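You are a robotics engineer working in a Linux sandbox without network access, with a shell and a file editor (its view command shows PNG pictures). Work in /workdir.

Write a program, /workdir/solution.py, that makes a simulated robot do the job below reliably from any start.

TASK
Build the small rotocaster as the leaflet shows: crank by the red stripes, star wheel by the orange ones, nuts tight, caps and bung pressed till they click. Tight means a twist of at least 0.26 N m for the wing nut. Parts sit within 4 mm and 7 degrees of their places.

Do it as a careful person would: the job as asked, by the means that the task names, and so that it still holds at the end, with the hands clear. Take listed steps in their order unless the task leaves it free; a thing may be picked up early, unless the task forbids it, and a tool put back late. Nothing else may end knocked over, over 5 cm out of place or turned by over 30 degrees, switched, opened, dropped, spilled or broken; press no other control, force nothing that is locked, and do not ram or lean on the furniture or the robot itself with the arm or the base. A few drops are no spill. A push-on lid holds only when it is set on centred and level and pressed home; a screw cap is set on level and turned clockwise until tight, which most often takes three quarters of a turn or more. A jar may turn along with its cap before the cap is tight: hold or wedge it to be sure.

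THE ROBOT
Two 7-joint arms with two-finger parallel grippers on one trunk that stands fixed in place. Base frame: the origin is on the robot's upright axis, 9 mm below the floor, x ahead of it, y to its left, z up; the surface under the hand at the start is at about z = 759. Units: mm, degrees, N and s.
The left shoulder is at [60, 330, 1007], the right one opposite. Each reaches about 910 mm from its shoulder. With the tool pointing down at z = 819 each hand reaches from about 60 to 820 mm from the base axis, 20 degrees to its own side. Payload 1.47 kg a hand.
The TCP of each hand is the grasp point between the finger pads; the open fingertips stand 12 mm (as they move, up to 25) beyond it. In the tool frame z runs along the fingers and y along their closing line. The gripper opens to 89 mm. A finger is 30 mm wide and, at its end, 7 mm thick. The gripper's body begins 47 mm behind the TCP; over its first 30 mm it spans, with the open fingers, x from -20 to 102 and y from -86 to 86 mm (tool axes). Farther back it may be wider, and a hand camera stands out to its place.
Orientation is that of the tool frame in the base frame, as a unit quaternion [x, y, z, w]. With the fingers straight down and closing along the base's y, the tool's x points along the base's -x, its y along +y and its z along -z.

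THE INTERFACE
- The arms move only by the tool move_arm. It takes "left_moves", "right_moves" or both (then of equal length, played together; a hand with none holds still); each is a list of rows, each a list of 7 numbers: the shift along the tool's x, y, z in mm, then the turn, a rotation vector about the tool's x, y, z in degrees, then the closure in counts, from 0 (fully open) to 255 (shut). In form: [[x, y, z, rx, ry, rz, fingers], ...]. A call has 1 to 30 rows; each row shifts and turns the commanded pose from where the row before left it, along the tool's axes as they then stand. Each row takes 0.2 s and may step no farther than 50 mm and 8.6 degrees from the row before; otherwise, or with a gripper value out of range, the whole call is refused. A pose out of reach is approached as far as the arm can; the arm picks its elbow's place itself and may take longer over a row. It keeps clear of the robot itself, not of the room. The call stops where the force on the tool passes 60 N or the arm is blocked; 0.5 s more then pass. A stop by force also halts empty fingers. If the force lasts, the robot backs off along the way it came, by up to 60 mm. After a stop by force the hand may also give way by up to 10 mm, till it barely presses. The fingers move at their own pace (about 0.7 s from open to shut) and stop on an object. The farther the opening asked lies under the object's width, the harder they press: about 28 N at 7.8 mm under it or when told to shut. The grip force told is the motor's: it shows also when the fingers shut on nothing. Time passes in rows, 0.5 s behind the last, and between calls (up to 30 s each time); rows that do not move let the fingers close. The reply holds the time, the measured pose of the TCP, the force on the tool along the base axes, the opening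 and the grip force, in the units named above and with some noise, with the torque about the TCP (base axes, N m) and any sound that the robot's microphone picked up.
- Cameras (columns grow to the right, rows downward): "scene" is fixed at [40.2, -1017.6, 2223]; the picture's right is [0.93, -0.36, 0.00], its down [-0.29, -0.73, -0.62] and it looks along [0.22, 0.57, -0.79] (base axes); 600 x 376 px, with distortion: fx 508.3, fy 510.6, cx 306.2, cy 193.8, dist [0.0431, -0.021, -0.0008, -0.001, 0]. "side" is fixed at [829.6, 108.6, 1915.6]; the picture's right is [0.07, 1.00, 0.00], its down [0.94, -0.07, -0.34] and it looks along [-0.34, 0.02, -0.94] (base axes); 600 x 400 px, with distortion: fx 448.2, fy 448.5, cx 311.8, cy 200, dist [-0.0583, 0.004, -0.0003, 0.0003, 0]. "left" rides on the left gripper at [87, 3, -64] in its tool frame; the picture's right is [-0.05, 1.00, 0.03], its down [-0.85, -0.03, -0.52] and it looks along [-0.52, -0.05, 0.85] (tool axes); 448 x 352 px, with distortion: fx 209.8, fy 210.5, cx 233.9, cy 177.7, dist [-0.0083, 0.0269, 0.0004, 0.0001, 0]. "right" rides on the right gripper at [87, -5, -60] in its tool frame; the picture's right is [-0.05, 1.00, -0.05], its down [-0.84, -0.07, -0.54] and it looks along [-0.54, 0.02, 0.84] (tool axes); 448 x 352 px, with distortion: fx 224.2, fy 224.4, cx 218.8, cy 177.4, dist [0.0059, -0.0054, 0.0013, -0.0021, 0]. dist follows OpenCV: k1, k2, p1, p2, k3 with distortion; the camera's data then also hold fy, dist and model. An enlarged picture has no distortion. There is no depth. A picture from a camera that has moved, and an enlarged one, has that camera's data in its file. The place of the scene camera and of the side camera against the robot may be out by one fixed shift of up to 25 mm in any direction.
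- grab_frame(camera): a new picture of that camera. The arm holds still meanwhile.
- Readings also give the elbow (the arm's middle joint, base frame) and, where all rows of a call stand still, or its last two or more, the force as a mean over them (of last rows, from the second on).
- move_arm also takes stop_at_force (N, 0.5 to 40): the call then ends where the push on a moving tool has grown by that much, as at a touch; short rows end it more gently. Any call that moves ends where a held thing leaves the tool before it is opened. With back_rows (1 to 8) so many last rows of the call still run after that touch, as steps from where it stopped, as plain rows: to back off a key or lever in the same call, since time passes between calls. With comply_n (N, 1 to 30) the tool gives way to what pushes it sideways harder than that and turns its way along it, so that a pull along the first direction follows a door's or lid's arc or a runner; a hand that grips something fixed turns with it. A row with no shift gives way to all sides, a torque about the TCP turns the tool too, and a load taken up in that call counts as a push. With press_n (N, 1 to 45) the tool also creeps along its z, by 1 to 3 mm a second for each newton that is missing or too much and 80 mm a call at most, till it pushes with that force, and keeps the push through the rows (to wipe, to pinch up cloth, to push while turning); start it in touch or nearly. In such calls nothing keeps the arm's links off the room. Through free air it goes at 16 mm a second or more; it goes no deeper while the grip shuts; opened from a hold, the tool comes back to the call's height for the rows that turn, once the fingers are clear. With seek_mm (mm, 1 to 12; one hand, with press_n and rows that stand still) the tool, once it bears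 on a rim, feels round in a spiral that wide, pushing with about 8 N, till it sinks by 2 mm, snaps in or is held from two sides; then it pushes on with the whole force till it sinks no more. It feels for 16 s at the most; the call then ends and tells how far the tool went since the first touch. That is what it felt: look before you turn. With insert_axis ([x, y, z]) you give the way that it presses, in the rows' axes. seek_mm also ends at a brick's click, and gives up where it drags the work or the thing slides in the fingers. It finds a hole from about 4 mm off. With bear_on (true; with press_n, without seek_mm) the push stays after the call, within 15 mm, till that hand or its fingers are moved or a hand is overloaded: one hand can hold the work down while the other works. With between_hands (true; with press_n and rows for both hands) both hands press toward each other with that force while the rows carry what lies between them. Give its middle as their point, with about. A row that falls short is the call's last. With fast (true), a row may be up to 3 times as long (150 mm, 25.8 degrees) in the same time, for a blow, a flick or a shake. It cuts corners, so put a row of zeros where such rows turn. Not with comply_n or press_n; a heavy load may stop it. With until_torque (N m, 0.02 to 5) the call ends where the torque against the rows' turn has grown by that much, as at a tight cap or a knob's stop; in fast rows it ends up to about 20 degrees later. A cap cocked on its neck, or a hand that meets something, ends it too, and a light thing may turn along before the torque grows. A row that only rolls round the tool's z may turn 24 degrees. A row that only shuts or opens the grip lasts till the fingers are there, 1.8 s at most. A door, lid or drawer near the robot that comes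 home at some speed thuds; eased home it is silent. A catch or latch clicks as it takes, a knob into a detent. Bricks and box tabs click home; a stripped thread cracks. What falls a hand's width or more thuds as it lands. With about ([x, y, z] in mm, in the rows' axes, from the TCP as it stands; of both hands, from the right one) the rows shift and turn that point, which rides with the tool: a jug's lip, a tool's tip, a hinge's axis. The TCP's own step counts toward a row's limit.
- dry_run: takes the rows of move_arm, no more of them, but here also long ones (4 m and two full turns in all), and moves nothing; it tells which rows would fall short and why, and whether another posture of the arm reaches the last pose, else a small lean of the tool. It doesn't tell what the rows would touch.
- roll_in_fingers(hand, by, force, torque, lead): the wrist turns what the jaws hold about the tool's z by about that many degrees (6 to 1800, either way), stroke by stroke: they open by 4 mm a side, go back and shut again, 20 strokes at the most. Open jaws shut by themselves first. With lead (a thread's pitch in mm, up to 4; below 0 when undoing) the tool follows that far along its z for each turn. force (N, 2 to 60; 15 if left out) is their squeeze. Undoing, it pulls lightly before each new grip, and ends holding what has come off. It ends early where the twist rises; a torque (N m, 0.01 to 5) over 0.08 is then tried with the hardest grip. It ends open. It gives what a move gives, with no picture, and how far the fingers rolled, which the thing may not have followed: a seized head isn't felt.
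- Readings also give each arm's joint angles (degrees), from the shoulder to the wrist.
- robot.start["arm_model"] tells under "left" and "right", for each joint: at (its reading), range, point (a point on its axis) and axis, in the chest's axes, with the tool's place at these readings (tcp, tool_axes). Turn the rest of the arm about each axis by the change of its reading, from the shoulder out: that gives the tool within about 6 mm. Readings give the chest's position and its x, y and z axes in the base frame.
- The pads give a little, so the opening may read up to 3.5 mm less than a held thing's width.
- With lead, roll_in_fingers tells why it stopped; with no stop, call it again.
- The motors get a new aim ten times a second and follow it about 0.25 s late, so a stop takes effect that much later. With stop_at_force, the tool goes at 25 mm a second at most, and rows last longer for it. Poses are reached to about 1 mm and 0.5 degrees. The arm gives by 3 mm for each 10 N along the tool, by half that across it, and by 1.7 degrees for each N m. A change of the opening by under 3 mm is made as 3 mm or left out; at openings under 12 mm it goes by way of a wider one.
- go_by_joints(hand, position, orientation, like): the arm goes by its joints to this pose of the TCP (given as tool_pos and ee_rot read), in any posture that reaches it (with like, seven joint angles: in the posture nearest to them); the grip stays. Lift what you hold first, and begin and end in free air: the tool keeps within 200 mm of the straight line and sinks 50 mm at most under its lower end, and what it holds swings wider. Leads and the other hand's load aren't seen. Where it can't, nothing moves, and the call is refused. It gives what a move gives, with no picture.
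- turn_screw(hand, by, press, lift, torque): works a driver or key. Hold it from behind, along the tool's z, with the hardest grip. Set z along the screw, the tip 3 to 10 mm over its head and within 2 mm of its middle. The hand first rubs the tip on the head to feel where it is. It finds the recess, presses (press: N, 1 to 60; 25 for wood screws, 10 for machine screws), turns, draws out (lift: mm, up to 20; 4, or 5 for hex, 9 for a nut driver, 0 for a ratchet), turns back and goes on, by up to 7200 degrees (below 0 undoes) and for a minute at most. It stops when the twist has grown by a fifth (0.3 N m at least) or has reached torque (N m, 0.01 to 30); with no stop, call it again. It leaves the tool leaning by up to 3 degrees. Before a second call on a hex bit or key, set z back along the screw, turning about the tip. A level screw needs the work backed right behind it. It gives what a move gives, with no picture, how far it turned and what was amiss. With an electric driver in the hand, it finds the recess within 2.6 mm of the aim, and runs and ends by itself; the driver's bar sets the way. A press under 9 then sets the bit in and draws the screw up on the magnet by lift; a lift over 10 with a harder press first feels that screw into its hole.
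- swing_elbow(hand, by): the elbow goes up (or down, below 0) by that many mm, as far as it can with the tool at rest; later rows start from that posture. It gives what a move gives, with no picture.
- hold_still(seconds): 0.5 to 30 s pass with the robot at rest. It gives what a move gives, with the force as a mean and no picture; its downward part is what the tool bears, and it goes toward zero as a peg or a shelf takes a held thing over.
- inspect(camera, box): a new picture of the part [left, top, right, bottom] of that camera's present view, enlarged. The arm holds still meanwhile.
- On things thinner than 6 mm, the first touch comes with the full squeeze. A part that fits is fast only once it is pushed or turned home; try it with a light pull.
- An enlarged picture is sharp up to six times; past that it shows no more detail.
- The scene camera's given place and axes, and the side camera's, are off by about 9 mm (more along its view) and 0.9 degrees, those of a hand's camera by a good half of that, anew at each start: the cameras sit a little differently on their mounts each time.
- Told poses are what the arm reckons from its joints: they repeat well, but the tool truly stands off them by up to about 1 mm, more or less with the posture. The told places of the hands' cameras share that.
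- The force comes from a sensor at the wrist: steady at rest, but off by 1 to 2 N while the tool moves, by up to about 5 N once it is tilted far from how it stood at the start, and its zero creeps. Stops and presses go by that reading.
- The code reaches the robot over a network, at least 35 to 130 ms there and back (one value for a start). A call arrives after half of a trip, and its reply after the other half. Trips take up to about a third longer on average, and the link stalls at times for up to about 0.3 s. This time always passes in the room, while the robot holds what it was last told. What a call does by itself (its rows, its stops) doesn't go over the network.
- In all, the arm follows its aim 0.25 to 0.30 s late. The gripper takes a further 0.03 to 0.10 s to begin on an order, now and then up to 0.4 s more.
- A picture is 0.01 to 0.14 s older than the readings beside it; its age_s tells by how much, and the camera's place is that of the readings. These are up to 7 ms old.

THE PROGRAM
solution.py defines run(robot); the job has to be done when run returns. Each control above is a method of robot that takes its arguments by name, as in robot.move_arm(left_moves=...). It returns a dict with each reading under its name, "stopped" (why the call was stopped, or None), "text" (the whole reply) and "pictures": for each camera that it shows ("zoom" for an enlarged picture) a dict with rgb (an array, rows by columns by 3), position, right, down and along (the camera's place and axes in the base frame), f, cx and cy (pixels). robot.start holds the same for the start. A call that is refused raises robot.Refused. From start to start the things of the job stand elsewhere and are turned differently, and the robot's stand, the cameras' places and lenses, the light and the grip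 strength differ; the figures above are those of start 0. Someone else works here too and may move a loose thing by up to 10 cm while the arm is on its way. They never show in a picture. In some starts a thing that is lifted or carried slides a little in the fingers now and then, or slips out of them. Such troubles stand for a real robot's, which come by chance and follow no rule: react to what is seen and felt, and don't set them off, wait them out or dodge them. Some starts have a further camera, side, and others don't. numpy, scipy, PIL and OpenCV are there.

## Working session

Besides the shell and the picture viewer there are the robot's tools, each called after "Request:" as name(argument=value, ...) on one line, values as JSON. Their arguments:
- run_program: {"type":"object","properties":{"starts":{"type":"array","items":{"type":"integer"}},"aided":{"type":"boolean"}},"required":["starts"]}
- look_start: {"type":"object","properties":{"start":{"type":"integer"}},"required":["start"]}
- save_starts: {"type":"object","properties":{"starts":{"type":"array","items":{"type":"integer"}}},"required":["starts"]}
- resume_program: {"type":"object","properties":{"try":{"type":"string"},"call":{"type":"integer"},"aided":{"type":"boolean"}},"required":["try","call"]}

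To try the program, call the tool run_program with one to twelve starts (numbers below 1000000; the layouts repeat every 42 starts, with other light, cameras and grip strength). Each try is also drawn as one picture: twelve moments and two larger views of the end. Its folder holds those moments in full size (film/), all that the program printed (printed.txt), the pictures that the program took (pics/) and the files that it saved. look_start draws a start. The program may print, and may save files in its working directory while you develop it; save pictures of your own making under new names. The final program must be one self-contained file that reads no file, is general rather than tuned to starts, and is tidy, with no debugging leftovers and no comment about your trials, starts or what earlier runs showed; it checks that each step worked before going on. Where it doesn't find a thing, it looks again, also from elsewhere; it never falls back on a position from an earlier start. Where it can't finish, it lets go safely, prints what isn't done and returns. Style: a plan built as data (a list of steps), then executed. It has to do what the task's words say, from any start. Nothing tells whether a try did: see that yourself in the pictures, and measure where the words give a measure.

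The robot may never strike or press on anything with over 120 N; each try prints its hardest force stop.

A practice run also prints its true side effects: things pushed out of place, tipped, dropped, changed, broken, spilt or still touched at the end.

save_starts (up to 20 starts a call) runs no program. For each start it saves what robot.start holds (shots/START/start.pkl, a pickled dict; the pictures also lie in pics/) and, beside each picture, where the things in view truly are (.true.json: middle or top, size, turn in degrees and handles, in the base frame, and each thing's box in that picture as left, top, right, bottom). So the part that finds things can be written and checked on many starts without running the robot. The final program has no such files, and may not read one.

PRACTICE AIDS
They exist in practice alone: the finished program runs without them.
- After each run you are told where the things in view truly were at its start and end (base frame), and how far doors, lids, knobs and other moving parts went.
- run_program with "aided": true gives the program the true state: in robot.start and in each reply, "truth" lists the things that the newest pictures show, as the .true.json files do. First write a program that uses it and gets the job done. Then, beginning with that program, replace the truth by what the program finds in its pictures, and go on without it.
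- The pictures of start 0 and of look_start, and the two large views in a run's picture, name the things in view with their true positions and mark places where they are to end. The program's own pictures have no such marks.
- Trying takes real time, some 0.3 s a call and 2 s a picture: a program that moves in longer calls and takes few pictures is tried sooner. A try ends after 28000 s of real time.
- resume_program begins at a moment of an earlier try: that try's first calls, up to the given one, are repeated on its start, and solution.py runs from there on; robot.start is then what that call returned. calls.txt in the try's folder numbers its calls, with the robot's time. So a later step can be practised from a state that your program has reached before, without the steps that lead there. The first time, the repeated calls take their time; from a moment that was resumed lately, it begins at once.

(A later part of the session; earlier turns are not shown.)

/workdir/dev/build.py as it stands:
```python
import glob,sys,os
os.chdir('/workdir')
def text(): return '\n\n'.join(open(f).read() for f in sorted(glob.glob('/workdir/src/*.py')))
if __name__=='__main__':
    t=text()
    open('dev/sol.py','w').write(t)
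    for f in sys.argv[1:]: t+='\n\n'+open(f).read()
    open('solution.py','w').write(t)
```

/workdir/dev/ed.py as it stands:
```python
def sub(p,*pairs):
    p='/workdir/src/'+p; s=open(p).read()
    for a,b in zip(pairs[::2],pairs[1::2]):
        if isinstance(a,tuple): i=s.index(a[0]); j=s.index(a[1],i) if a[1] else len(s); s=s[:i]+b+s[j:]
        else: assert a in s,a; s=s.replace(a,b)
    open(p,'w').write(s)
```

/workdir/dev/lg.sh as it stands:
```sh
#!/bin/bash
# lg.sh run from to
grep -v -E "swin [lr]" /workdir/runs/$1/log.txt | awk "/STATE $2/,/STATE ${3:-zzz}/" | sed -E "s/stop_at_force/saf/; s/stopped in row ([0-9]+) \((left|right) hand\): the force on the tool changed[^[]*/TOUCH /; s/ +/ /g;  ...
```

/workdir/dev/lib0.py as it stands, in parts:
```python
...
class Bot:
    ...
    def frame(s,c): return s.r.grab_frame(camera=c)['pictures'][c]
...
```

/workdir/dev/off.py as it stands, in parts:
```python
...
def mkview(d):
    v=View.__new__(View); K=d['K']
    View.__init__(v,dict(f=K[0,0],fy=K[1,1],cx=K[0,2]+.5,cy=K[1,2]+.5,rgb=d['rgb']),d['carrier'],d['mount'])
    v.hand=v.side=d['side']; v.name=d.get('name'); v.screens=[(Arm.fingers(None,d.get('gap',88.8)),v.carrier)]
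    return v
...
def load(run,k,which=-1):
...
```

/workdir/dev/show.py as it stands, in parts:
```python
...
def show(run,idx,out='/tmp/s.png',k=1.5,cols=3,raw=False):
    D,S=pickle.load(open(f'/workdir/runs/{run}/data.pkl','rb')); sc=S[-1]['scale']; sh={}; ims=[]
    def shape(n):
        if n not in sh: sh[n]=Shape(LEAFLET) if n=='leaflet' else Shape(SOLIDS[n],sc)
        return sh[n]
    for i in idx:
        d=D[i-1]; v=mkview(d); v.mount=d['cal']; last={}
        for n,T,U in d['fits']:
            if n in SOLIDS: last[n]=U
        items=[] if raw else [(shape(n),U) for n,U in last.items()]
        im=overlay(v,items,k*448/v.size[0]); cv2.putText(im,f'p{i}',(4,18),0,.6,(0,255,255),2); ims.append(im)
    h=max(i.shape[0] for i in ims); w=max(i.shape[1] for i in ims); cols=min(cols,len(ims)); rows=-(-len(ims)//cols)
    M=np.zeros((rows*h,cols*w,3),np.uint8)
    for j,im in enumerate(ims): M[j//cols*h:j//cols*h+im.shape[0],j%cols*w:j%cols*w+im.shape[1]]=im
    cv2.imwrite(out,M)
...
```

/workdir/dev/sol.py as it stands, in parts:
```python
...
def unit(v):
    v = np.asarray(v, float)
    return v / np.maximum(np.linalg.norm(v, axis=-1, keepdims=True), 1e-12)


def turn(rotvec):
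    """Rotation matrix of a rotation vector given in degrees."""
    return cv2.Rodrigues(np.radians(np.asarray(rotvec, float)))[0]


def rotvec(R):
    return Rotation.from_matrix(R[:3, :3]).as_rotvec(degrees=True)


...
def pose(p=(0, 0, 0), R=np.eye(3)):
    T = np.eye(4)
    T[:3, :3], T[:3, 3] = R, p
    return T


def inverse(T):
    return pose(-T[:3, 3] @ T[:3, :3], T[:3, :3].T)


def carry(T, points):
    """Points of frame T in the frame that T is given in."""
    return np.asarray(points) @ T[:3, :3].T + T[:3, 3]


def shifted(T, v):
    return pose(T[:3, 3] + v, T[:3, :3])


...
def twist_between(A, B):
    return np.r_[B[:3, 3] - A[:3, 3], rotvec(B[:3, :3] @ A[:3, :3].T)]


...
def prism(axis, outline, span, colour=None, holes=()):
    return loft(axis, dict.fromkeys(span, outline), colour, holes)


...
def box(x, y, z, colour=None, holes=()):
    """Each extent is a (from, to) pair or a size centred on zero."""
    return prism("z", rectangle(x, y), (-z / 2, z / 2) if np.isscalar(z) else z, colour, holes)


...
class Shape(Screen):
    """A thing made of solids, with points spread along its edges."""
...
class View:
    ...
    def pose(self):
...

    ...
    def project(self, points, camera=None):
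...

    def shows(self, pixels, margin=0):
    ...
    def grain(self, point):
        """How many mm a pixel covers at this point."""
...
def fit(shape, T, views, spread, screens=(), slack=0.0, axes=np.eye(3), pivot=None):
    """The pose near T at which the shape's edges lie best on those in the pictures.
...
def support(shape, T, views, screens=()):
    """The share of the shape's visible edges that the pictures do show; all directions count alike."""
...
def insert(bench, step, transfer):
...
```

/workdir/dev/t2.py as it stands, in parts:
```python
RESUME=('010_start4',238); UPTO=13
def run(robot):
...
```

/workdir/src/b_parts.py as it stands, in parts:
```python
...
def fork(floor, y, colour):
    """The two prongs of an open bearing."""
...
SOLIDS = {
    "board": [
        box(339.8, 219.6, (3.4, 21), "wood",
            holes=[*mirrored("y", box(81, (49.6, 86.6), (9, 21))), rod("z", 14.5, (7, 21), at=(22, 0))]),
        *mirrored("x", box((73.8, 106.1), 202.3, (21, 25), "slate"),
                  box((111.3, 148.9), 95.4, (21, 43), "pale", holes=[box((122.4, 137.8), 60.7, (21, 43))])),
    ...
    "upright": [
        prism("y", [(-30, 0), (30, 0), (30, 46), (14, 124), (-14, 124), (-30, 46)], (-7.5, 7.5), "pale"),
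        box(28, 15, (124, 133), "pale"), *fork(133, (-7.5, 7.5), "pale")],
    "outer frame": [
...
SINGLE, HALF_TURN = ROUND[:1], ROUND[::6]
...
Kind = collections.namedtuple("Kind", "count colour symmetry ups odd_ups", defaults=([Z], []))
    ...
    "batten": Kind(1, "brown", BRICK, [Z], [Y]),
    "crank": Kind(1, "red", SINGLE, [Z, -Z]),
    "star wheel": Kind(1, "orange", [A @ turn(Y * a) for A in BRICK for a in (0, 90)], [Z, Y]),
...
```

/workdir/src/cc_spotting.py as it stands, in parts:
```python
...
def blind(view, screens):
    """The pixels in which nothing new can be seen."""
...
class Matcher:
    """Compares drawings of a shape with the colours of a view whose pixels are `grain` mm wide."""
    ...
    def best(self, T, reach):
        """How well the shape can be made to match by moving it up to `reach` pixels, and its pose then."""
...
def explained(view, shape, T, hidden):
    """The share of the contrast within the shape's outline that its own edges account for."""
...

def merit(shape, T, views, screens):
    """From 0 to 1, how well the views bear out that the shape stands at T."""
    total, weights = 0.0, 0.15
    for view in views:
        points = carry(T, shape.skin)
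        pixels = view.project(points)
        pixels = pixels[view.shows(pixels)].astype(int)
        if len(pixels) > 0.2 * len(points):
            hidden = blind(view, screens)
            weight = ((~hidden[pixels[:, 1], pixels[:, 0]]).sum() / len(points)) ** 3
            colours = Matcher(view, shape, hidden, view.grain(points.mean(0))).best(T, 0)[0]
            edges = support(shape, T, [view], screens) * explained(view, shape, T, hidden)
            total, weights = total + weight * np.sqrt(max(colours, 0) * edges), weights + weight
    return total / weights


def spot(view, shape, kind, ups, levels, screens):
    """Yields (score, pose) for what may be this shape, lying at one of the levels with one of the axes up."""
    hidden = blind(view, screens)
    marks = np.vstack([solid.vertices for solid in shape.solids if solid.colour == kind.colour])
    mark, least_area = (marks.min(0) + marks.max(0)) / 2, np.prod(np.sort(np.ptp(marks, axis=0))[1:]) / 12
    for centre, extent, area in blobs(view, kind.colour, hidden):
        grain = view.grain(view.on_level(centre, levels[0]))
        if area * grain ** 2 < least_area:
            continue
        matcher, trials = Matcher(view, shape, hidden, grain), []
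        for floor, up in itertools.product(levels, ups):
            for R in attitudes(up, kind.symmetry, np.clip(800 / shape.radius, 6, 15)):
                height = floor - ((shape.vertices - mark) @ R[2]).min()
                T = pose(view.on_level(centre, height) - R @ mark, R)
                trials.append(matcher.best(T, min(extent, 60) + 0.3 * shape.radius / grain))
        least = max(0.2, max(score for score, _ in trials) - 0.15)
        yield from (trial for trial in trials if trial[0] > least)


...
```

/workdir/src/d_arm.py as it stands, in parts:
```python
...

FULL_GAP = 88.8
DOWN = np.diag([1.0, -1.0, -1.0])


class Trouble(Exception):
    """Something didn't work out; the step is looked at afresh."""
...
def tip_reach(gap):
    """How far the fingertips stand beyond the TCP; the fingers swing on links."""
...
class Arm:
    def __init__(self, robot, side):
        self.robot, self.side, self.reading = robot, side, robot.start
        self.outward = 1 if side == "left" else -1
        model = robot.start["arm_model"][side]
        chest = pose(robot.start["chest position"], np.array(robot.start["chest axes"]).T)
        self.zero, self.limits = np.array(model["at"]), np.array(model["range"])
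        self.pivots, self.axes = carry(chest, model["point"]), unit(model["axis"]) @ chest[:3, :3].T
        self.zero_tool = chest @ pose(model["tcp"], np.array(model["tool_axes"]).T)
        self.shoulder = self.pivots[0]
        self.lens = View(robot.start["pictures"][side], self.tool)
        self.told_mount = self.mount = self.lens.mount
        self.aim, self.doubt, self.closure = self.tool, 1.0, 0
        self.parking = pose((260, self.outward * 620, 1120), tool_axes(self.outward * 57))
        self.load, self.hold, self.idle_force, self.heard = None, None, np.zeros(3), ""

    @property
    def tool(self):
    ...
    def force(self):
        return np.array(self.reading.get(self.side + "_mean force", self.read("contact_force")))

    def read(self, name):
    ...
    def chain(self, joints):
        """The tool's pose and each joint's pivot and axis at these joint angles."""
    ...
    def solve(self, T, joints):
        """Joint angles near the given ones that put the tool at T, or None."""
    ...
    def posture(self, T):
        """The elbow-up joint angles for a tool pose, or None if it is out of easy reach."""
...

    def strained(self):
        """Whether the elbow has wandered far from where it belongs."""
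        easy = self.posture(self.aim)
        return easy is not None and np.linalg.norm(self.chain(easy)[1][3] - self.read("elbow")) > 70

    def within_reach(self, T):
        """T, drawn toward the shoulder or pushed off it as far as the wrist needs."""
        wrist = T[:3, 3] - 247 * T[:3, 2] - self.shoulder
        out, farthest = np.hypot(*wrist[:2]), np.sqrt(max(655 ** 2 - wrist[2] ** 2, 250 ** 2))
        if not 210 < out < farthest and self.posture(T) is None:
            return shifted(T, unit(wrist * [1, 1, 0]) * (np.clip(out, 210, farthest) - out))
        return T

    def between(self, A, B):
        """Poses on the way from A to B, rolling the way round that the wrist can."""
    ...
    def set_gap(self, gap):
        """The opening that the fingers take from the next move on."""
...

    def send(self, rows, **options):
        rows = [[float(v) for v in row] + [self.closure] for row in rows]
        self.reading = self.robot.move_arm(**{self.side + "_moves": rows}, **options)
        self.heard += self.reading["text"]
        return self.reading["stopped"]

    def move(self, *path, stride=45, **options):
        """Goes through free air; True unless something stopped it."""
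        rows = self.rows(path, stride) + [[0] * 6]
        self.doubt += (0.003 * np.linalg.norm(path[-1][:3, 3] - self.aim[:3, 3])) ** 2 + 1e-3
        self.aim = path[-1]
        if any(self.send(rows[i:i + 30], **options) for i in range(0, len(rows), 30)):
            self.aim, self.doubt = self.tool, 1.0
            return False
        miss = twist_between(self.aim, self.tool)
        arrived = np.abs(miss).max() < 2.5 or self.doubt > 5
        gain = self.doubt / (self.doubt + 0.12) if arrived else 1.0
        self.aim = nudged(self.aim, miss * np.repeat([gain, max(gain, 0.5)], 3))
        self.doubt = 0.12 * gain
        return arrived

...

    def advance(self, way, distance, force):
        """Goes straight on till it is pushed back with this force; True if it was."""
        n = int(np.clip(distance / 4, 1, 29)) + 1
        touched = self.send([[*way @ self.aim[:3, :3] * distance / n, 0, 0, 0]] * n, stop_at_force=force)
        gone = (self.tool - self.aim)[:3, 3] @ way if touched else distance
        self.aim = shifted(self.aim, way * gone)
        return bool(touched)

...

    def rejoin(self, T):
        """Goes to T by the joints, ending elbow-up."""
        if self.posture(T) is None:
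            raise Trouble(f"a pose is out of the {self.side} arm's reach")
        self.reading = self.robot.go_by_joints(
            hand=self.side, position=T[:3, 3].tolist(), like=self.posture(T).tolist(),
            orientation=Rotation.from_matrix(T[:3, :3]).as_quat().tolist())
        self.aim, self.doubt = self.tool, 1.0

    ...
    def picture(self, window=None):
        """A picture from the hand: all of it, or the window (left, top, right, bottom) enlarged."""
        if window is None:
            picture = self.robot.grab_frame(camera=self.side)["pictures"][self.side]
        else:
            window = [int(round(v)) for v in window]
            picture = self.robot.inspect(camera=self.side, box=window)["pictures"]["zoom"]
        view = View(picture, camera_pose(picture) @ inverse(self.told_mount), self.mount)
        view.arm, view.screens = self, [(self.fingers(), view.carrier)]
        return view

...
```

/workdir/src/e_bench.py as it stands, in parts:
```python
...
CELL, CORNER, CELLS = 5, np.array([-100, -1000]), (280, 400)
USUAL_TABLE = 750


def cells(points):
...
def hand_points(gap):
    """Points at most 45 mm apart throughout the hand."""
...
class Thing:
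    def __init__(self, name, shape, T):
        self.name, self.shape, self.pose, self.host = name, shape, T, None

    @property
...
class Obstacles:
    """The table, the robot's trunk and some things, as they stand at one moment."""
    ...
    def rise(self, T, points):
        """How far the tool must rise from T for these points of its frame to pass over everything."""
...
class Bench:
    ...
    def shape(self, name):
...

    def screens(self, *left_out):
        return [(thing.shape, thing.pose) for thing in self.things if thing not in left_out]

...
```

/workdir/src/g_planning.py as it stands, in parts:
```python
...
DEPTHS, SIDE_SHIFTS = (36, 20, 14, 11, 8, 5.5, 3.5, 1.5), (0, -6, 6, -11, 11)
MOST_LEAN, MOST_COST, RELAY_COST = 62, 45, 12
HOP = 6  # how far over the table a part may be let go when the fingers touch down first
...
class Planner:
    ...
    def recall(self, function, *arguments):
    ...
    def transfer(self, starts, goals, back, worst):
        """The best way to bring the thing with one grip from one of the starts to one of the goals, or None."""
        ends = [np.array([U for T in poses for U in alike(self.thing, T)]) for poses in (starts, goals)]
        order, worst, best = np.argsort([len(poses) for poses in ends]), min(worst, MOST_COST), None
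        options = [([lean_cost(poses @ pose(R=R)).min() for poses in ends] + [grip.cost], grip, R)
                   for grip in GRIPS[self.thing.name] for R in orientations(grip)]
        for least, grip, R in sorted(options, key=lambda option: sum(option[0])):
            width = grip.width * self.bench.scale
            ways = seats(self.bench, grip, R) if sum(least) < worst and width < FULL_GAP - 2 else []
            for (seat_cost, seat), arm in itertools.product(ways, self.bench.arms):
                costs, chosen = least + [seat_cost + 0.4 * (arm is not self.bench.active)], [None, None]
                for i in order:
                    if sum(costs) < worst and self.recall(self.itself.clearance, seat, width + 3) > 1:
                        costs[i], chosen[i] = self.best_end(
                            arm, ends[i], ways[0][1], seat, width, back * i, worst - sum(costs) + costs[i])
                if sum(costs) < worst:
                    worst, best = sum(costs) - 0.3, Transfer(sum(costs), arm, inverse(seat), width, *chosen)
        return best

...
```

```bash
cd /workdir && python3 - <<'E'
import sys; sys.path.insert(0,'dev')
from ed import sub
sub('g_planning.py','''                for i in order:
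                    if sum(costs) < worst and self.recall(self.itself.clearance, seat, width + 3) > 1:
''','''                if sum(costs) >= worst or self.recall(self.itself.clearance, seat, width + 3) < 1:
                    continue
                for i in order:
                    if sum(costs) < worst:
''')
E
python3 dev/build.py && cd dev && (timeout 560 python3 plan_all.py 0 1 2 3 4 5 6 7 8 9 > /tmp/a.txt & timeout 560 python3 plan_all.py 10 11 12 13 14 15 16 17 18 19 > /tmp/b.txt; wait; cat /tmp/a.txt /tmp/b.txt)
python3 - <<'E'
import pickle,glob,numpy as np
for f in sorted(glob.glob('/workdir/runs/0[01][93]_start*/data.pkl')):
    D,S=pickle.load(open(f,'rb'))
    print(f[14:24],[(n,T[2,:3].round(1).tolist()) for n,T,_ in S[-1]['things'] if n in('crank','wing nut')])
E
```

```text
0 20 blu:r3>l25(60,30)>l2[10s] bla:r3>l22(52,38)[4s] N432 N503
1 4 blu:r20(37,52)[1s] bla:r26(45,45)[1s] N474 N560
2 14 blu:r2>l21(38,52)[8s] blu:r21(38,52)[1s] cra:l14(38,38)[0s] sta:r28(53,38)[3s] N480 N508
3 5 bla:r23(52,38)[1s] bla:l24(52,38)[1s] N535 N453
4 17 upr:r1(8,8)>l0[1s] blu:r21(38,52)[2s] blu:l28(60,30)>l2[3s] bla:r2>l23(60,30)[3s] sta:r10(30,30)[5s] low:l9(22,22)[1s] N449 N540 bun:r7(15,15)[1s]
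5 10 blu:r21(30,60)[1s] blu:r2>l21(38,52)[4s] bla:r27(45,45)[1s] cra:r8(15,15)[0s] N551 N524
6 11 blu:r20(38,52)[1s] bla:l23(60,30)[4s] bla:r2>l22(52,38)[4s] N426 N520
7 25 blu:l3>l25(60,30)>l2[16s] blu:r21(30,60)[1s] bla:r26(52,38)[1s] cra:r1>l4(15,15)[2s] N586 N502 bun:r8(22,22)[1s]
8 13 blu:r21(37,52)[1s] blu:r3>l21(38,52)[4s] bla:r3>l22(52,38)[3s] N568 N610
9 13 blu:r21(38,52)[2s] blu:l2>l21(60,30)[4s] bla:r2>l22(52,38)[3s] N342 N429
10 20 upr:r3(15,15)>l0[2s] blu:r3>r25(60,30)>l2[8s] bla:r24(45,45)[5s] bla:l22(52,38)[1s] N542 N490
11 25 blu:r21(30,60)[5s] blu:r8(15,15)>r23(60,30)>l2[9s] bla:r2>l21(52,38)[3s] sta:r3(8,8)>l3[6s] N473 N572
12 13 out:l1(8,8)>r1[4s] blu:r2>l26(52,38)[4s] bla:r22(52,38)[1s] N574 N485
13 34 blu:r11(30,30)[1s] bla:r2>l24(60,30)>l3(8,8)[18s] bla:r2>r21(52,38)[3s] cra:r1>l1[2s] sta:r9(30,30)[6s] N598 N651
14 17 blu:r21(38,52)[1s] bla:r23(52,38)[4s] bla:r6>r25(60,30)>r1[9s] N518 N551
15 11 blu:l21(30,60)[1s] bla:l21(52,38)[4s] bla:r2>r21(52,38)[3s] N511 N608
16 13 blu:l2>l24(60,30)>l2[10s] N535 N440
17 16 blu:r28(60,30)>r4(15,15)[5s] blu:r2>l21(38,52)[4s] bla:r22(52,38)[1s] N644 N559
18 9 blu:r21(30,60)[5s] blu:l21(52,38)[1s] N529 N569
19 8 blu:r21(38,52)[1s] blu:l21(38,52)[1s] bla:r2>l22(52,38)[4s] N544 N484
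009_start0 [('crank', [0.0, -0.0, 1.0]), ('wing nut', [0.0, 0.0, 1.0]), ('wing nut', [0.0, 0.0, 1.0])]
009_start1 [('crank', [0.0, -0.0, 1.0]), ('wing nut', [0.0, 0.0, 1.0]), ('wing nut', [-0.0, 0.0, 1.0])]
009_start1 [('crank', [0.0, -0.0, 1.0]), ('wing nut', [0.0, -0.0, 1.0]), ('wing nut', [-0.0, -0.0, 1.0])]
009_start3 [('crank', [-0.0, 0.0, 1.0]), ('wing nut', [-0.0, -0.0, 1.0]), ('wing nut', [-0.0, 0.0, 1.0])]
009_start4 [('crank', [0.0, -0.0, 1.0]), ('wing nut', [0.0, -0.0, 1.0]), ('wing nut', [-0.0, 0.0, 1.0])]
009_start5 [('wing nut', [-0.0, -0.0, 1.0]), ('wing nut', [-0.0, -0.0, 1.0]), ('crank', [0.0, -0.0, 1.0])]
013_start0 [('crank', [0.0, -0.0, 1.0]), ('wing nut', [-0.0, 0.0, 1.0]), ('wing nut', [0.0, 0.0, 1.0])]
013_start1 [('crank', [0.0, 0.0, 1.0]), ('wing nut', [-0.0, -0.0, 1.0]), ('wing nut', [0.0, -0.0, 1.0])]
013_start5 [('crank', [0.0, -0.0, 1.0]), ('wing nut', [0.0, 0.0, 1.0]), ('wing nut', [0.0, 0.0, 1.0])]
```

```bash
cd /workdir && cat runs/01[012]*/texts.txt | grep -v -E "^ ?(clock|left_|right_|chest|left joints|right joints|[0-9]+ [a-z_]+ \{)" | sed -E 's/[0-9.]+/N/g' | cut -c1-230 | sort | uniq -c | sort -rn | head -30; grep -h heard runs/01*/log.txt | cut -c1-200 | head; dev/lg.sh 011_start4 crank | cut -c1-170 | head -60
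```

```text
    139  N times; it has an f, cx and cy of its own
     30  taken
     26 right hand out of reach, approached as far as the arm can: row N
     18 left hand out of reach, approached as far as the arm can: row N
     17 stopped in row N (left hand): the force on the tool changed by as much as was asked; the commanded pose now lies on the row's line, as far along as the tool got
     14 stopped in row N (right hand): the force on the tool changed by as much as was asked; the commanded pose now lies on the row's line, as far along as the tool got
      4 the left tool went since the first touch: [-N, -N, -N]
      2 the right tool went since the first touch: [-N, -N, -N]
      2 stopped in row N (left hand): it sank and bears again, or is held from two sides; the commanded pose is now the measured one
      2 heard: snap
      1 the right tool went since the first touch: [-N, N, -N]
      1 the left tool went since the first touch: [-N, N, -N]
      1 stopped in row N (left hand): the torque grew by the amount asked; the commanded pose is now the measured one
[354s c274 p5]    move r {'press_n': 25} ->  {'heard': 'snap'} [399.5 165.7 938.2] F [-3.9 -6.7 25.2] M [-0.17  0.2   0.03] g 0.0
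[417s c316 p11]    move r {'press_n': 25} ->  {'heard': 'snap'} [530.9  95.8 937.8] F [-5.8 -3.7 24.2] M [-0.08  0.09  0.  ] g 0.0
[c324 p12] == STATE crank
[c324 p12] plan right 0.73 [np.float64(0.0), np.float64(0.0)] 17.29
[c326 p13] fit crank [0.07 0.43 0.] [-0. -0. 0.59] sup 0.72
[c329 p13] move r {saf: 7} -> [450.5 -472.8 783.1] F [-0.1 -0.2 0.5] M [0.03 -0.01 0.] g 36.8
[c333 p14] fit crank [-1.02 1.22 -0.35] [-0.08 -3.68 0.2] sup 0.75
[c334 p15] fit board [-0.26 0.46 -0.] [-0. -0. -0.01] sup 0.95
[c336 p16] fit crank [-0.16 0.17 0.24] [-0.01 -0.27 0.06] sup 0.76
[c336 p16] fit outer frame [0.55 0.73 -0.32] [-0. 0. 0.02] sup 0.76
[c341 p16] move r {saf: 4} -> TOUCH [343.7 211.5 914.8] F [-0.1 -0.8 -1.8] M [0.15 0.26 -0.1] g 16.8
[c341 p16] LEFT 5.19 of 17.48
[c342 p16] move r {press_n: 6} -> [345.5 213.2 915.4] F [-5.7 -1.4 -1.] M [0.08 0.26 -0.29] g 16.8
[c343 p16] pressed 6 left 3.29
[c344 p16] move r {press_n: 10} -> [347.9 213.4 914.7] F [-8.2 -1.5 -0.5] M [-0.02 0.45 -0.42] g 17.2
[c345 p16] pressed 10 left 0.88
[c349 p17] fit crank [1.04 -0.28 2.31] [-1.66 0.28 0.98] sup 0.88
[c349 p17] IN HOST [142.56 0.09 14.75] [1.52 -0.67 -1.32]
[c349 p17] == STATE star wheel
[c349 p17] plan right 6.8 [np.float64(23.0), np.float64(23.0)] 41.18
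[c352 p18] fit star wheel [-0.1 -0.01 -0.04] [-0.31 -0. 0.73] sup 0.87
[c356 p18] move r {saf: 7} -> [644.9 -322.5 796.5] F [-0.5 -0.2 0.4] M [0.02 -0.04 0.] g 60.8
[c360 p19] fit star wheel [-0.86 0.28 0.47] [0.14 -0.34 0.02] sup 0.84
[c361 p20] fit board [0.76 1.23 0.32] [-0.02 -0. 0.04] sup 0.89
[c363 p21] fit star wheel [0.1 0. -0.05] [0.14 -0.25 0.04] sup 0.85
[c363 p21] fit inner frame [0.37 1.97 -0.23] [-0.03 -0. 0.07] sup 0.61
[c368 p21] move r {saf: 4} -> [521. 263.6 918.5] F [-0.1 0.7 -0.4] M [0.07 0.01 0.] g 41.6
[c368 p21] LEFT -3.26 of 17.48
[c369 p21] move r {press_n: 6} -> [520.2 261.8 919.8] F [0. 6.4 -0.1] M [0.14 -0.05 0.] g 41.6
[c370 p21] pressed 6 left -5.01
[c371 p21] move r {press_n: 10} -> [519.7 260.6 920.] F [0.2 8.6 -0.3] M [0.15 -0.05 0.04] g 41.6
[c372 p21] pressed 10 left -6.18
[c376 p22] fit star wheel [-1.2 0.97 0.63] [0.12 -0.4 0.01] sup 0.4
[c376 p22] IN HOST [-1.54 -91.61 18.24] [-0.1 -0.24 0.07]
[c376 p22] == STATE end
```

```bash
cd /workdir && python3 - <<'E'
import sys; sys.path.insert(0,'dev')
from ed import sub
sub('b_parts.py','Kind(1, "red", SINGLE, [Z, -Z])','Kind(1, "red", SINGLE, [Z], [-Z, unit([1, -0.17, 0])])',
'''        prism("y", [(-30, 0), (30, 0), (30, 46), (14, 124), (-14, 124), (-30, 46)], (-7.5, 7.5), "pale"),
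        box(28, 15, (124, 133), "pale"), *fork(133, (-7.5, 7.5), "pale")],''',
'''        prism("y", [(-30, 0), (30, 0), (30, 46), (14, 124), (-14, 124), (-30, 46)], (-7.5, 7.5), "pale"),
        box(28, 15, (124, 133), "pale"), *fork(133, (-7.5, 7.5), "pale")],''')
sub('g_planning.py','62, 45, 12','62, 45, 15')
sub('d_arm.py',
'''        self.load, self.hold, self.idle_force, self.heard = None, None, np.zeros(3), ""
''','''        self.load, self.hold, self.held_gap = None, None, 0.0
        self.idle_force, self.heard = np.zeros(3), ""
''',
'''        return np.array(self.reading.get(self.side + "_mean force", self.read("contact_force")))
''','''        return self.read("contact_force") - self.idle_force
''',
('    def strained','    def within_reach'),'''    def strained(self):
        """Whether the joints have wandered far from where they belong."""
        easy = self.posture(self.aim)
        return easy is not None and (np.linalg.norm(self.chain(easy)[1][3] - self.read("elbow")) > 70
                                     or np.abs(easy - self.read("joint angles")).max() > 60)

''',
('    def send','    def move'),'''    def call(self, control, **arguments):
        try:
            return getattr(self.robot, control)(**arguments)
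        except self.robot.Refused as refusal:
            raise Trouble(f"the {self.side} arm refused: {refusal}") from refusal

    def send(self, rows, **options):
        """Runs the rows; returns why they were stopped, if they were."""
        rows = [[float(v) for v in row] + [self.closure] for row in rows]
        self.reading = self.call("move_arm", **{self.side + "_moves": rows}, **options)
        self.heard += self.reading.get("heard", "")
        if self.load and self.gap < 0.6 * self.held_gap:
            thing, self.load, self.aim, self.doubt = self.load, None, self.tool, 9.0
            thing.pose, thing.astray = self.tool @ self.hold, True
            raise Trouble(f"the {thing.name} has slipped out of the fingers")
        return self.reading["stopped"]

''',
('    def advance','    def rejoin'),'''    def tare(self):
        self.idle_force = self.read("contact_force")

    def advance(self, way, distance, force, stride=4.0):
        """Goes straight on till it is pushed back with this force; True if it was."""
        n = int(np.clip(distance / stride, 1, 29)) + 1
        touched = self.send([[*way @ self.aim[:3, :3] * distance / n, 0, 0, 0]] * n, stop_at_force=force)
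        gone = (self.tool - self.aim)[:3, 3] @ way if touched else distance
        self.aim = shifted(self.aim, way * gone)
        return bool(touched)

    def press(self, way, force, rows=((0,) * 6,) * 5, **options):
        """Pushes along `way` with this force, and stays so; returns why it was stopped, if it was."""
        stopped = self.send(rows, press_n=force, insert_axis=(way @ self.aim[:3, :3]).tolist(), **options)
        give = self.force @ self.tool[:3, :3] * GIVE
        self.aim, self.doubt = self.tool if stopped else self.tool @ pose(-give), 9.0
        return stopped

    def ease(self):
        """Stops pushing."""
        self.move(self.tool, stride=3)

    def grip(self, gap):
        self.set_gap(gap)
        self.send([[0] * 6] * 2)

''',
'''        self.reading = self.robot.go_by_joints(
            hand=self.side, position''','''        self.reading = self.call(
            "go_by_joints", hand=self.side, position''',
'self.robot.grab_frame(camera=self.side)','self.call("grab_frame", camera=self.side)',
'self.robot.inspect(camera=self.side, box=window)','self.call("inspect", camera=self.side, box=window)',
'FULL_GAP = 88.8\n','FULL_GAP = 88.8\nGIVE = np.array([0.15, 0.15, 0.3])  # mm for each newton along the tool\'s axes\n')
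sub('e_bench.py',
'''        self.name, self.shape, self.pose, self.host = name, shape, T, None
''','''        self.name, self.shape, self.pose = name, shape, T
        self.astray = False  # it has left its pose, and must be searched for
        self.host, self.place = None, None  # what it is built onto, and where it belongs within that
''',
'USUAL_TABLE = 750\n','USUAL_TABLE = 750\nSLIDE = 30  # how far a load may slide down in the fingers unnoticed\n',
('    def screens','zzz' and None),'''    def present(self, *left_out):
        return [thing for thing in self.things if thing not in left_out and not thing.astray]

    def screens(self, *left_out):
        return [(thing.shape, thing.pose) for thing in self.present(*left_out)]

    def obstacles(self, *left_out):
        return Obstacles(self.present(*left_out), self.table)

    def shift(self, thing, T):
        """Notes that a thing, with all that is built on it, is at T."""
        for rider in self.things:
            if rider.host is thing:
                self.shift(rider, T @ inverse(thing.pose) @ rider.pose)
        thing.pose = pose(T[:3, 3], turn(rotvec(T)))

    def bulk(self, arm, slide=0):
        """Points throughout the hand and its load, in the tool frame."""
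        points = [hand_points(0), hand_points(int(max(arm.gap, FULL_GAP * (1 - arm.closure / 255))))]
        if arm.load:
            load = carry(arm.hold, arm.load.shape.skin[::3])
            points += [load, load + Z * slide, load - arm.aim[2, :3] * slide]
        return np.vstack(points)

    def over(self, arm, T, least, slide=0):
        """T, raised by at least so much, and till the hand and its load are above everything."""
        return arm.within_reach(shifted(T, Z * max(self.obstacles(arm.load).rise(T, self.bulk(arm, slide)), least)))

    def route(self, arm, T):
        """Poses that lead up from where the hand is, over everything on the way, and down to T."""
        obstacles, points = self.obstacles(arm.load), self.bulk(arm, SLIDE)
        path = arm.between(arm.aim, T)
        levels = np.array([P[2, 3] + obstacles.rise(P, points) for P in path])
        levels = np.minimum(np.maximum.accumulate(levels), np.maximum.accumulate(levels[::-1])[::-1])
        path = [arm.within_reach(shifted(P, Z * (level - P[2, 3]))) for P, level in zip(path, levels)]
        clear = shifted(arm.aim, Z * obstacles.rise(arm.aim, self.bulk(arm)))
        return [clear, *[shifted(P, Z * obstacles.rise(P, points)) for P in path], T]

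    def straighten(self, arm, T):
        """Goes by the joints to T, or as far above it as the swing needs; False if there is no room."""
        obstacles, points = self.obstacles(arm.load), self.bulk(arm, SLIDE)
        for up in (0 * Z, 25 * Z, 60 * Z, 120 * Z):
            now, easy = arm.solve(shifted(arm.aim, up), arm.read("joint angles")), arm.posture(shifted(T, up))
            if now is not None and easy is not None and all(
                    obstacles.rise(arm.chain(joints)[0], points) < 10 for joints in np.linspace(now, easy, 12)):
                if up.any():
                    arm.move(shifted(arm.aim, up))
                arm.rejoin(shifted(T, up))
                return True
        return False

    def travel(self, arm, T):
        """Takes the hand to T, a pose with free air above it, once the other arm is out of the way."""
        if self.active not in (None, arm):
            self.park(self.active)
        self.active, path = arm, self.route(arm, T)
        if not arm.move(*path[:-1]) or arm.strained():
            self.straighten(arm, path[-2])
        if np.linalg.norm((arm.aim - path[-2])[:2, 3]) > 15:
            raise Trouble(f"the {arm.side} arm was held up on its way")
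        if np.abs(twist_between(arm.aim, T)).max() > 1.5 and not arm.move(T):
            raise Trouble(f"the {arm.side} hand can't get down to its place")

    def park(self, arm):
        self.travel(arm, arm.parking)
        self.active = None
''')
sub('cc_spotting.py',('def merit','def spot'),'''def exposure(view, shape, T, screens):
    """From 0 to 1, how plainly the view would show the shape at T."""
    pixels = view.project(carry(T, shape.skin))
    columns, rows = pixels[view.shows(pixels)].astype(int).T
    return ((~blind(view, screens)[rows, columns]).sum() / len(pixels)) ** 3 if len(rows) else 0.0


def merit(shape, T, views, screens):
    """From 0 to 1, how well the views bear out that the shape stands at T."""
    total, weights = 0.0, 0.15
    for view in views:
        weight = exposure(view, shape, T, screens)
        if weight > 0.008:
            hidden = blind(view, screens)
            colours = Matcher(view, shape, hidden, view.grain(carry(T, shape.middle))).best(T, 0)[0]
            edges = support(shape, T, [view], screens) * explained(view, shape, T, hidden)
            total, weights = total + weight * np.sqrt(max(colours, 0) * edges), weights + weight
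    return total / weights


''')
E
python3 dev/build.py; cd dev; cat > tmp.py <<'E'
from off import *
def getview(run,i):
    D,S=pickle.load(open(f'/workdir/runs/{run}/data.pkl','rb')); d=D[i-1]; v=mkview(d); v.mount=d['cal']; return v,d,S[-1]['scale']
for run,idx in (('010_start1',(36,41,46,51,56,61)),('010_start4',(26,41,46,56)),('011_start4',(2,8,14,19)),('012_start4',(2,7,12,17,22))):
  for i in idx:
    v,d,s=getview(run,i); n,T0,_=d['fits'][0]; sh=Shape(SOLIDS[n],s); tool=v.carrier; R=tool[:3,:3]; pads=carry(tool,Z*(tip_reach(d['gap'])-6)); o=[]; t=time.time()
    hid=blind(v,[])
    def rep(T): return (round(support(sh,T,[v]),2),explained(v,sh,T,hid),Matcher(v,sh,hid,v.grain(carry(T,sh.middle))).best(T,0)[0],*((carry(T@inverse(T0),pads)-pads)@R).round(1),round((rotvec(T@inverse(T0))@R)[1],1))
    h0=rep(fit(sh,T0,[v],[.8,.5,.3,.2,.3,.2],(),2,R,pads))
    for dz in (0,5,10,15,20,25,30):
      for w in (-Z,R[:,2]):
        o.append(rep(fit(sh,shifted(T0,w*dz),[v],[1+dz/6,.5,2.5,.2,5,.2],(),7,R,pads)))
    print(n[:8],np.array(h0),np.array(sorted(o)[-1]),np.array(max(o,key=lambda x:x[0]+.5*x[1]+.5*x[2])),round(time.time()-t,1))
E
python3 tmp.py | tr -s ' '
```

```text
peg [ 0.93 0.9 0.26 0.8 0.2 -0.4 0. ] [ 0.94 0.9 0.26 1.5 0.2 -1.1 -0.5 ] [ 0.94 0.9 0.26 1.5 0.2 -1.1 -0.5 ] 0.3
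rest [ 0.77 0.93 0.71 -0.1 0.2 -0.4 -0.3 ] [ 0.91 0.93 0.71 -0.7 0.3 -1.2 0.8 ] [ 0.91 0.93 0.71 -0.7 0.3 -1.2 0.8 ] 0.3
rest [ 0.62 0.75 0.69 -0.3 0.3 0.6 -0.4 ] [ 0.83 0.92 0.71 -0.5 0.3 3.2 -0.3 ] [ 0.83 0.92 0.71 -0.5 0.3 3.2 -0.3 ] 0.3
upright [ 0.77 0.9 0.38 -1.1 0.2 0.1 0.1 ] [ 0.79 0.82 0.35 1.1 -0. -0.3 2.7 ] [ 0.79 0.82 0.35 1.1 -0. -0.3 2.7 ] 0.3
upright [ 0.6 0.65 0.21 -1.5 0.6 -0.1 -0.1 ] [ 0.86 0.92 0.41 -12. 0.6 32.7 2. ] [ 0.86 0.92 0.41 -12. 0.6 32.7 2. ] 0.3
outer fr [ 0.74 0.81 0.13 1.4 -0.1 -0. -0.7 ] [ 0.82 0.83 0.14 -0.3 0.4 1.6 -2.7 ] [ 0.82 0.83 0.14 -0.3 0.4 1.6 -2.7 ] 0.5
peg [ 0.91 0.9 0.37 1.4 0.4 -0.3 0.3 ] [ 0.93 0.9 0.37 2.7 0.5 -1.4 -0.1 ] [ 0.93 0.9 0.37 2.7 0.5 -1.4 -0.1 ] 0.3
upright [0.84 0.9 0.36 0.3 0.7 0.1 0.3 ] [ 0.87 0.9 0.36 -0.1 0.6 0.3 0.6 ] [ 0.87 0.9 0.36 -0.1 0.6 0.3 0.6 ] 0.3
upright [ 0.85 0.65 0.46 -0.3 0.4 0.1 0.5 ] [ 0.84 0.67 0.48 -2.4 -0. 1.8 0.9 ] [ 0.84 0.67 0.48 -2.4 -0. 1.8 0.9 ] 0.2
inner fr [ 0.77 0.78 0.43 -0.2 0. -0.1 0.2 ] [ 0.73 0.78 0.43 -0.2 -0. -0. 0.3 ] [ 0.73 0.78 0.43 -0.2 -0. -0. 0.3 ] 0.5
blue cap [ 0.96 0.84 0.42 0.3 0.3 -0.1 0.1 ] [ 0.96 0.84 0.42 0.4 0.3 -0.2 0.4 ] [ 0.96 0.84 0.42 0.4 0.3 -0.2 0.4 ] 0.3
black ca [ 0.8 0.99 0.7 1.1 0.8 -0.5 -0. ] [ 0.85 0.98 0.69 0. 0.3 1.3 -3.9 ] [ 0.85 0.98 0.69 0. 0.3 1.3 -3.9 ] 0.3
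crank [ 0.67 0.88 -0.01 0.4 0.2 -0.2 -0.3 ] [ 0.68 0.92 -0. -0.5 0.2 0.1 0.1 ] [ 0.68 0.92 -0. -0.5 0.2 0.1 0.1 ] 0.4
star whe [ 0.82 0.95 0.56 -0.5 0.3 0.2 -0.2 ] [ 0.83 0.95 0.56 -1.1 0.3 0.7 -0.3 ] [ 0.83 0.95 0.56 -1.1 0.3 0.7 -0.3 ] 0.4
lower mo [0.61 0.71 0.63 0.6 0.4 0.2 0.3 ] [ 0.89 0.95 0.67 -0.7 0.4 1.4 3.5 ] [ 0.89 0.95 0.67 -0.7 0.4 1.4 3.5 ] 0.5
upper mo [ 0.94 0.93 0.63 -0.4 -0.2 0.5 -0.1 ] [ 0.92 0.93 0.63 -0.5 -0.2 0.7 -0.2 ] [ 0.92 0.93 0.63 -0.5 -0.2 0.7 -0.2 ] 0.4
batten [ 0.89 0.95 0.63 0. 0. 0.4 -0.1 ] [ 0.89 0.95 0.63 -0.1 0. 0.8 -0.4 ] [ 0.89 0.95 0.63 -0.1 0. 0.8 -0.4 ] 0.3
wing nut [ 0.78 0.98 0.14 0. 0.1 -0.1 0.2 ] [ 0.82 0.98 0.14 0.3 0.1 -0.4 0.6 ] [ 0.82 0.98 0.14 0.3 0.1 -0.4 0.6 ] 0.2
bung [ 0.83 0.93 0.42 0.7 0.3 -0.6 0.3 ] [ 0.88 0.93 0.41 2. 0.5 -1.9 -0. ] [ 0.88 0.93 0.41 2. 0.5 -1.9 -0. ] 0.3
```

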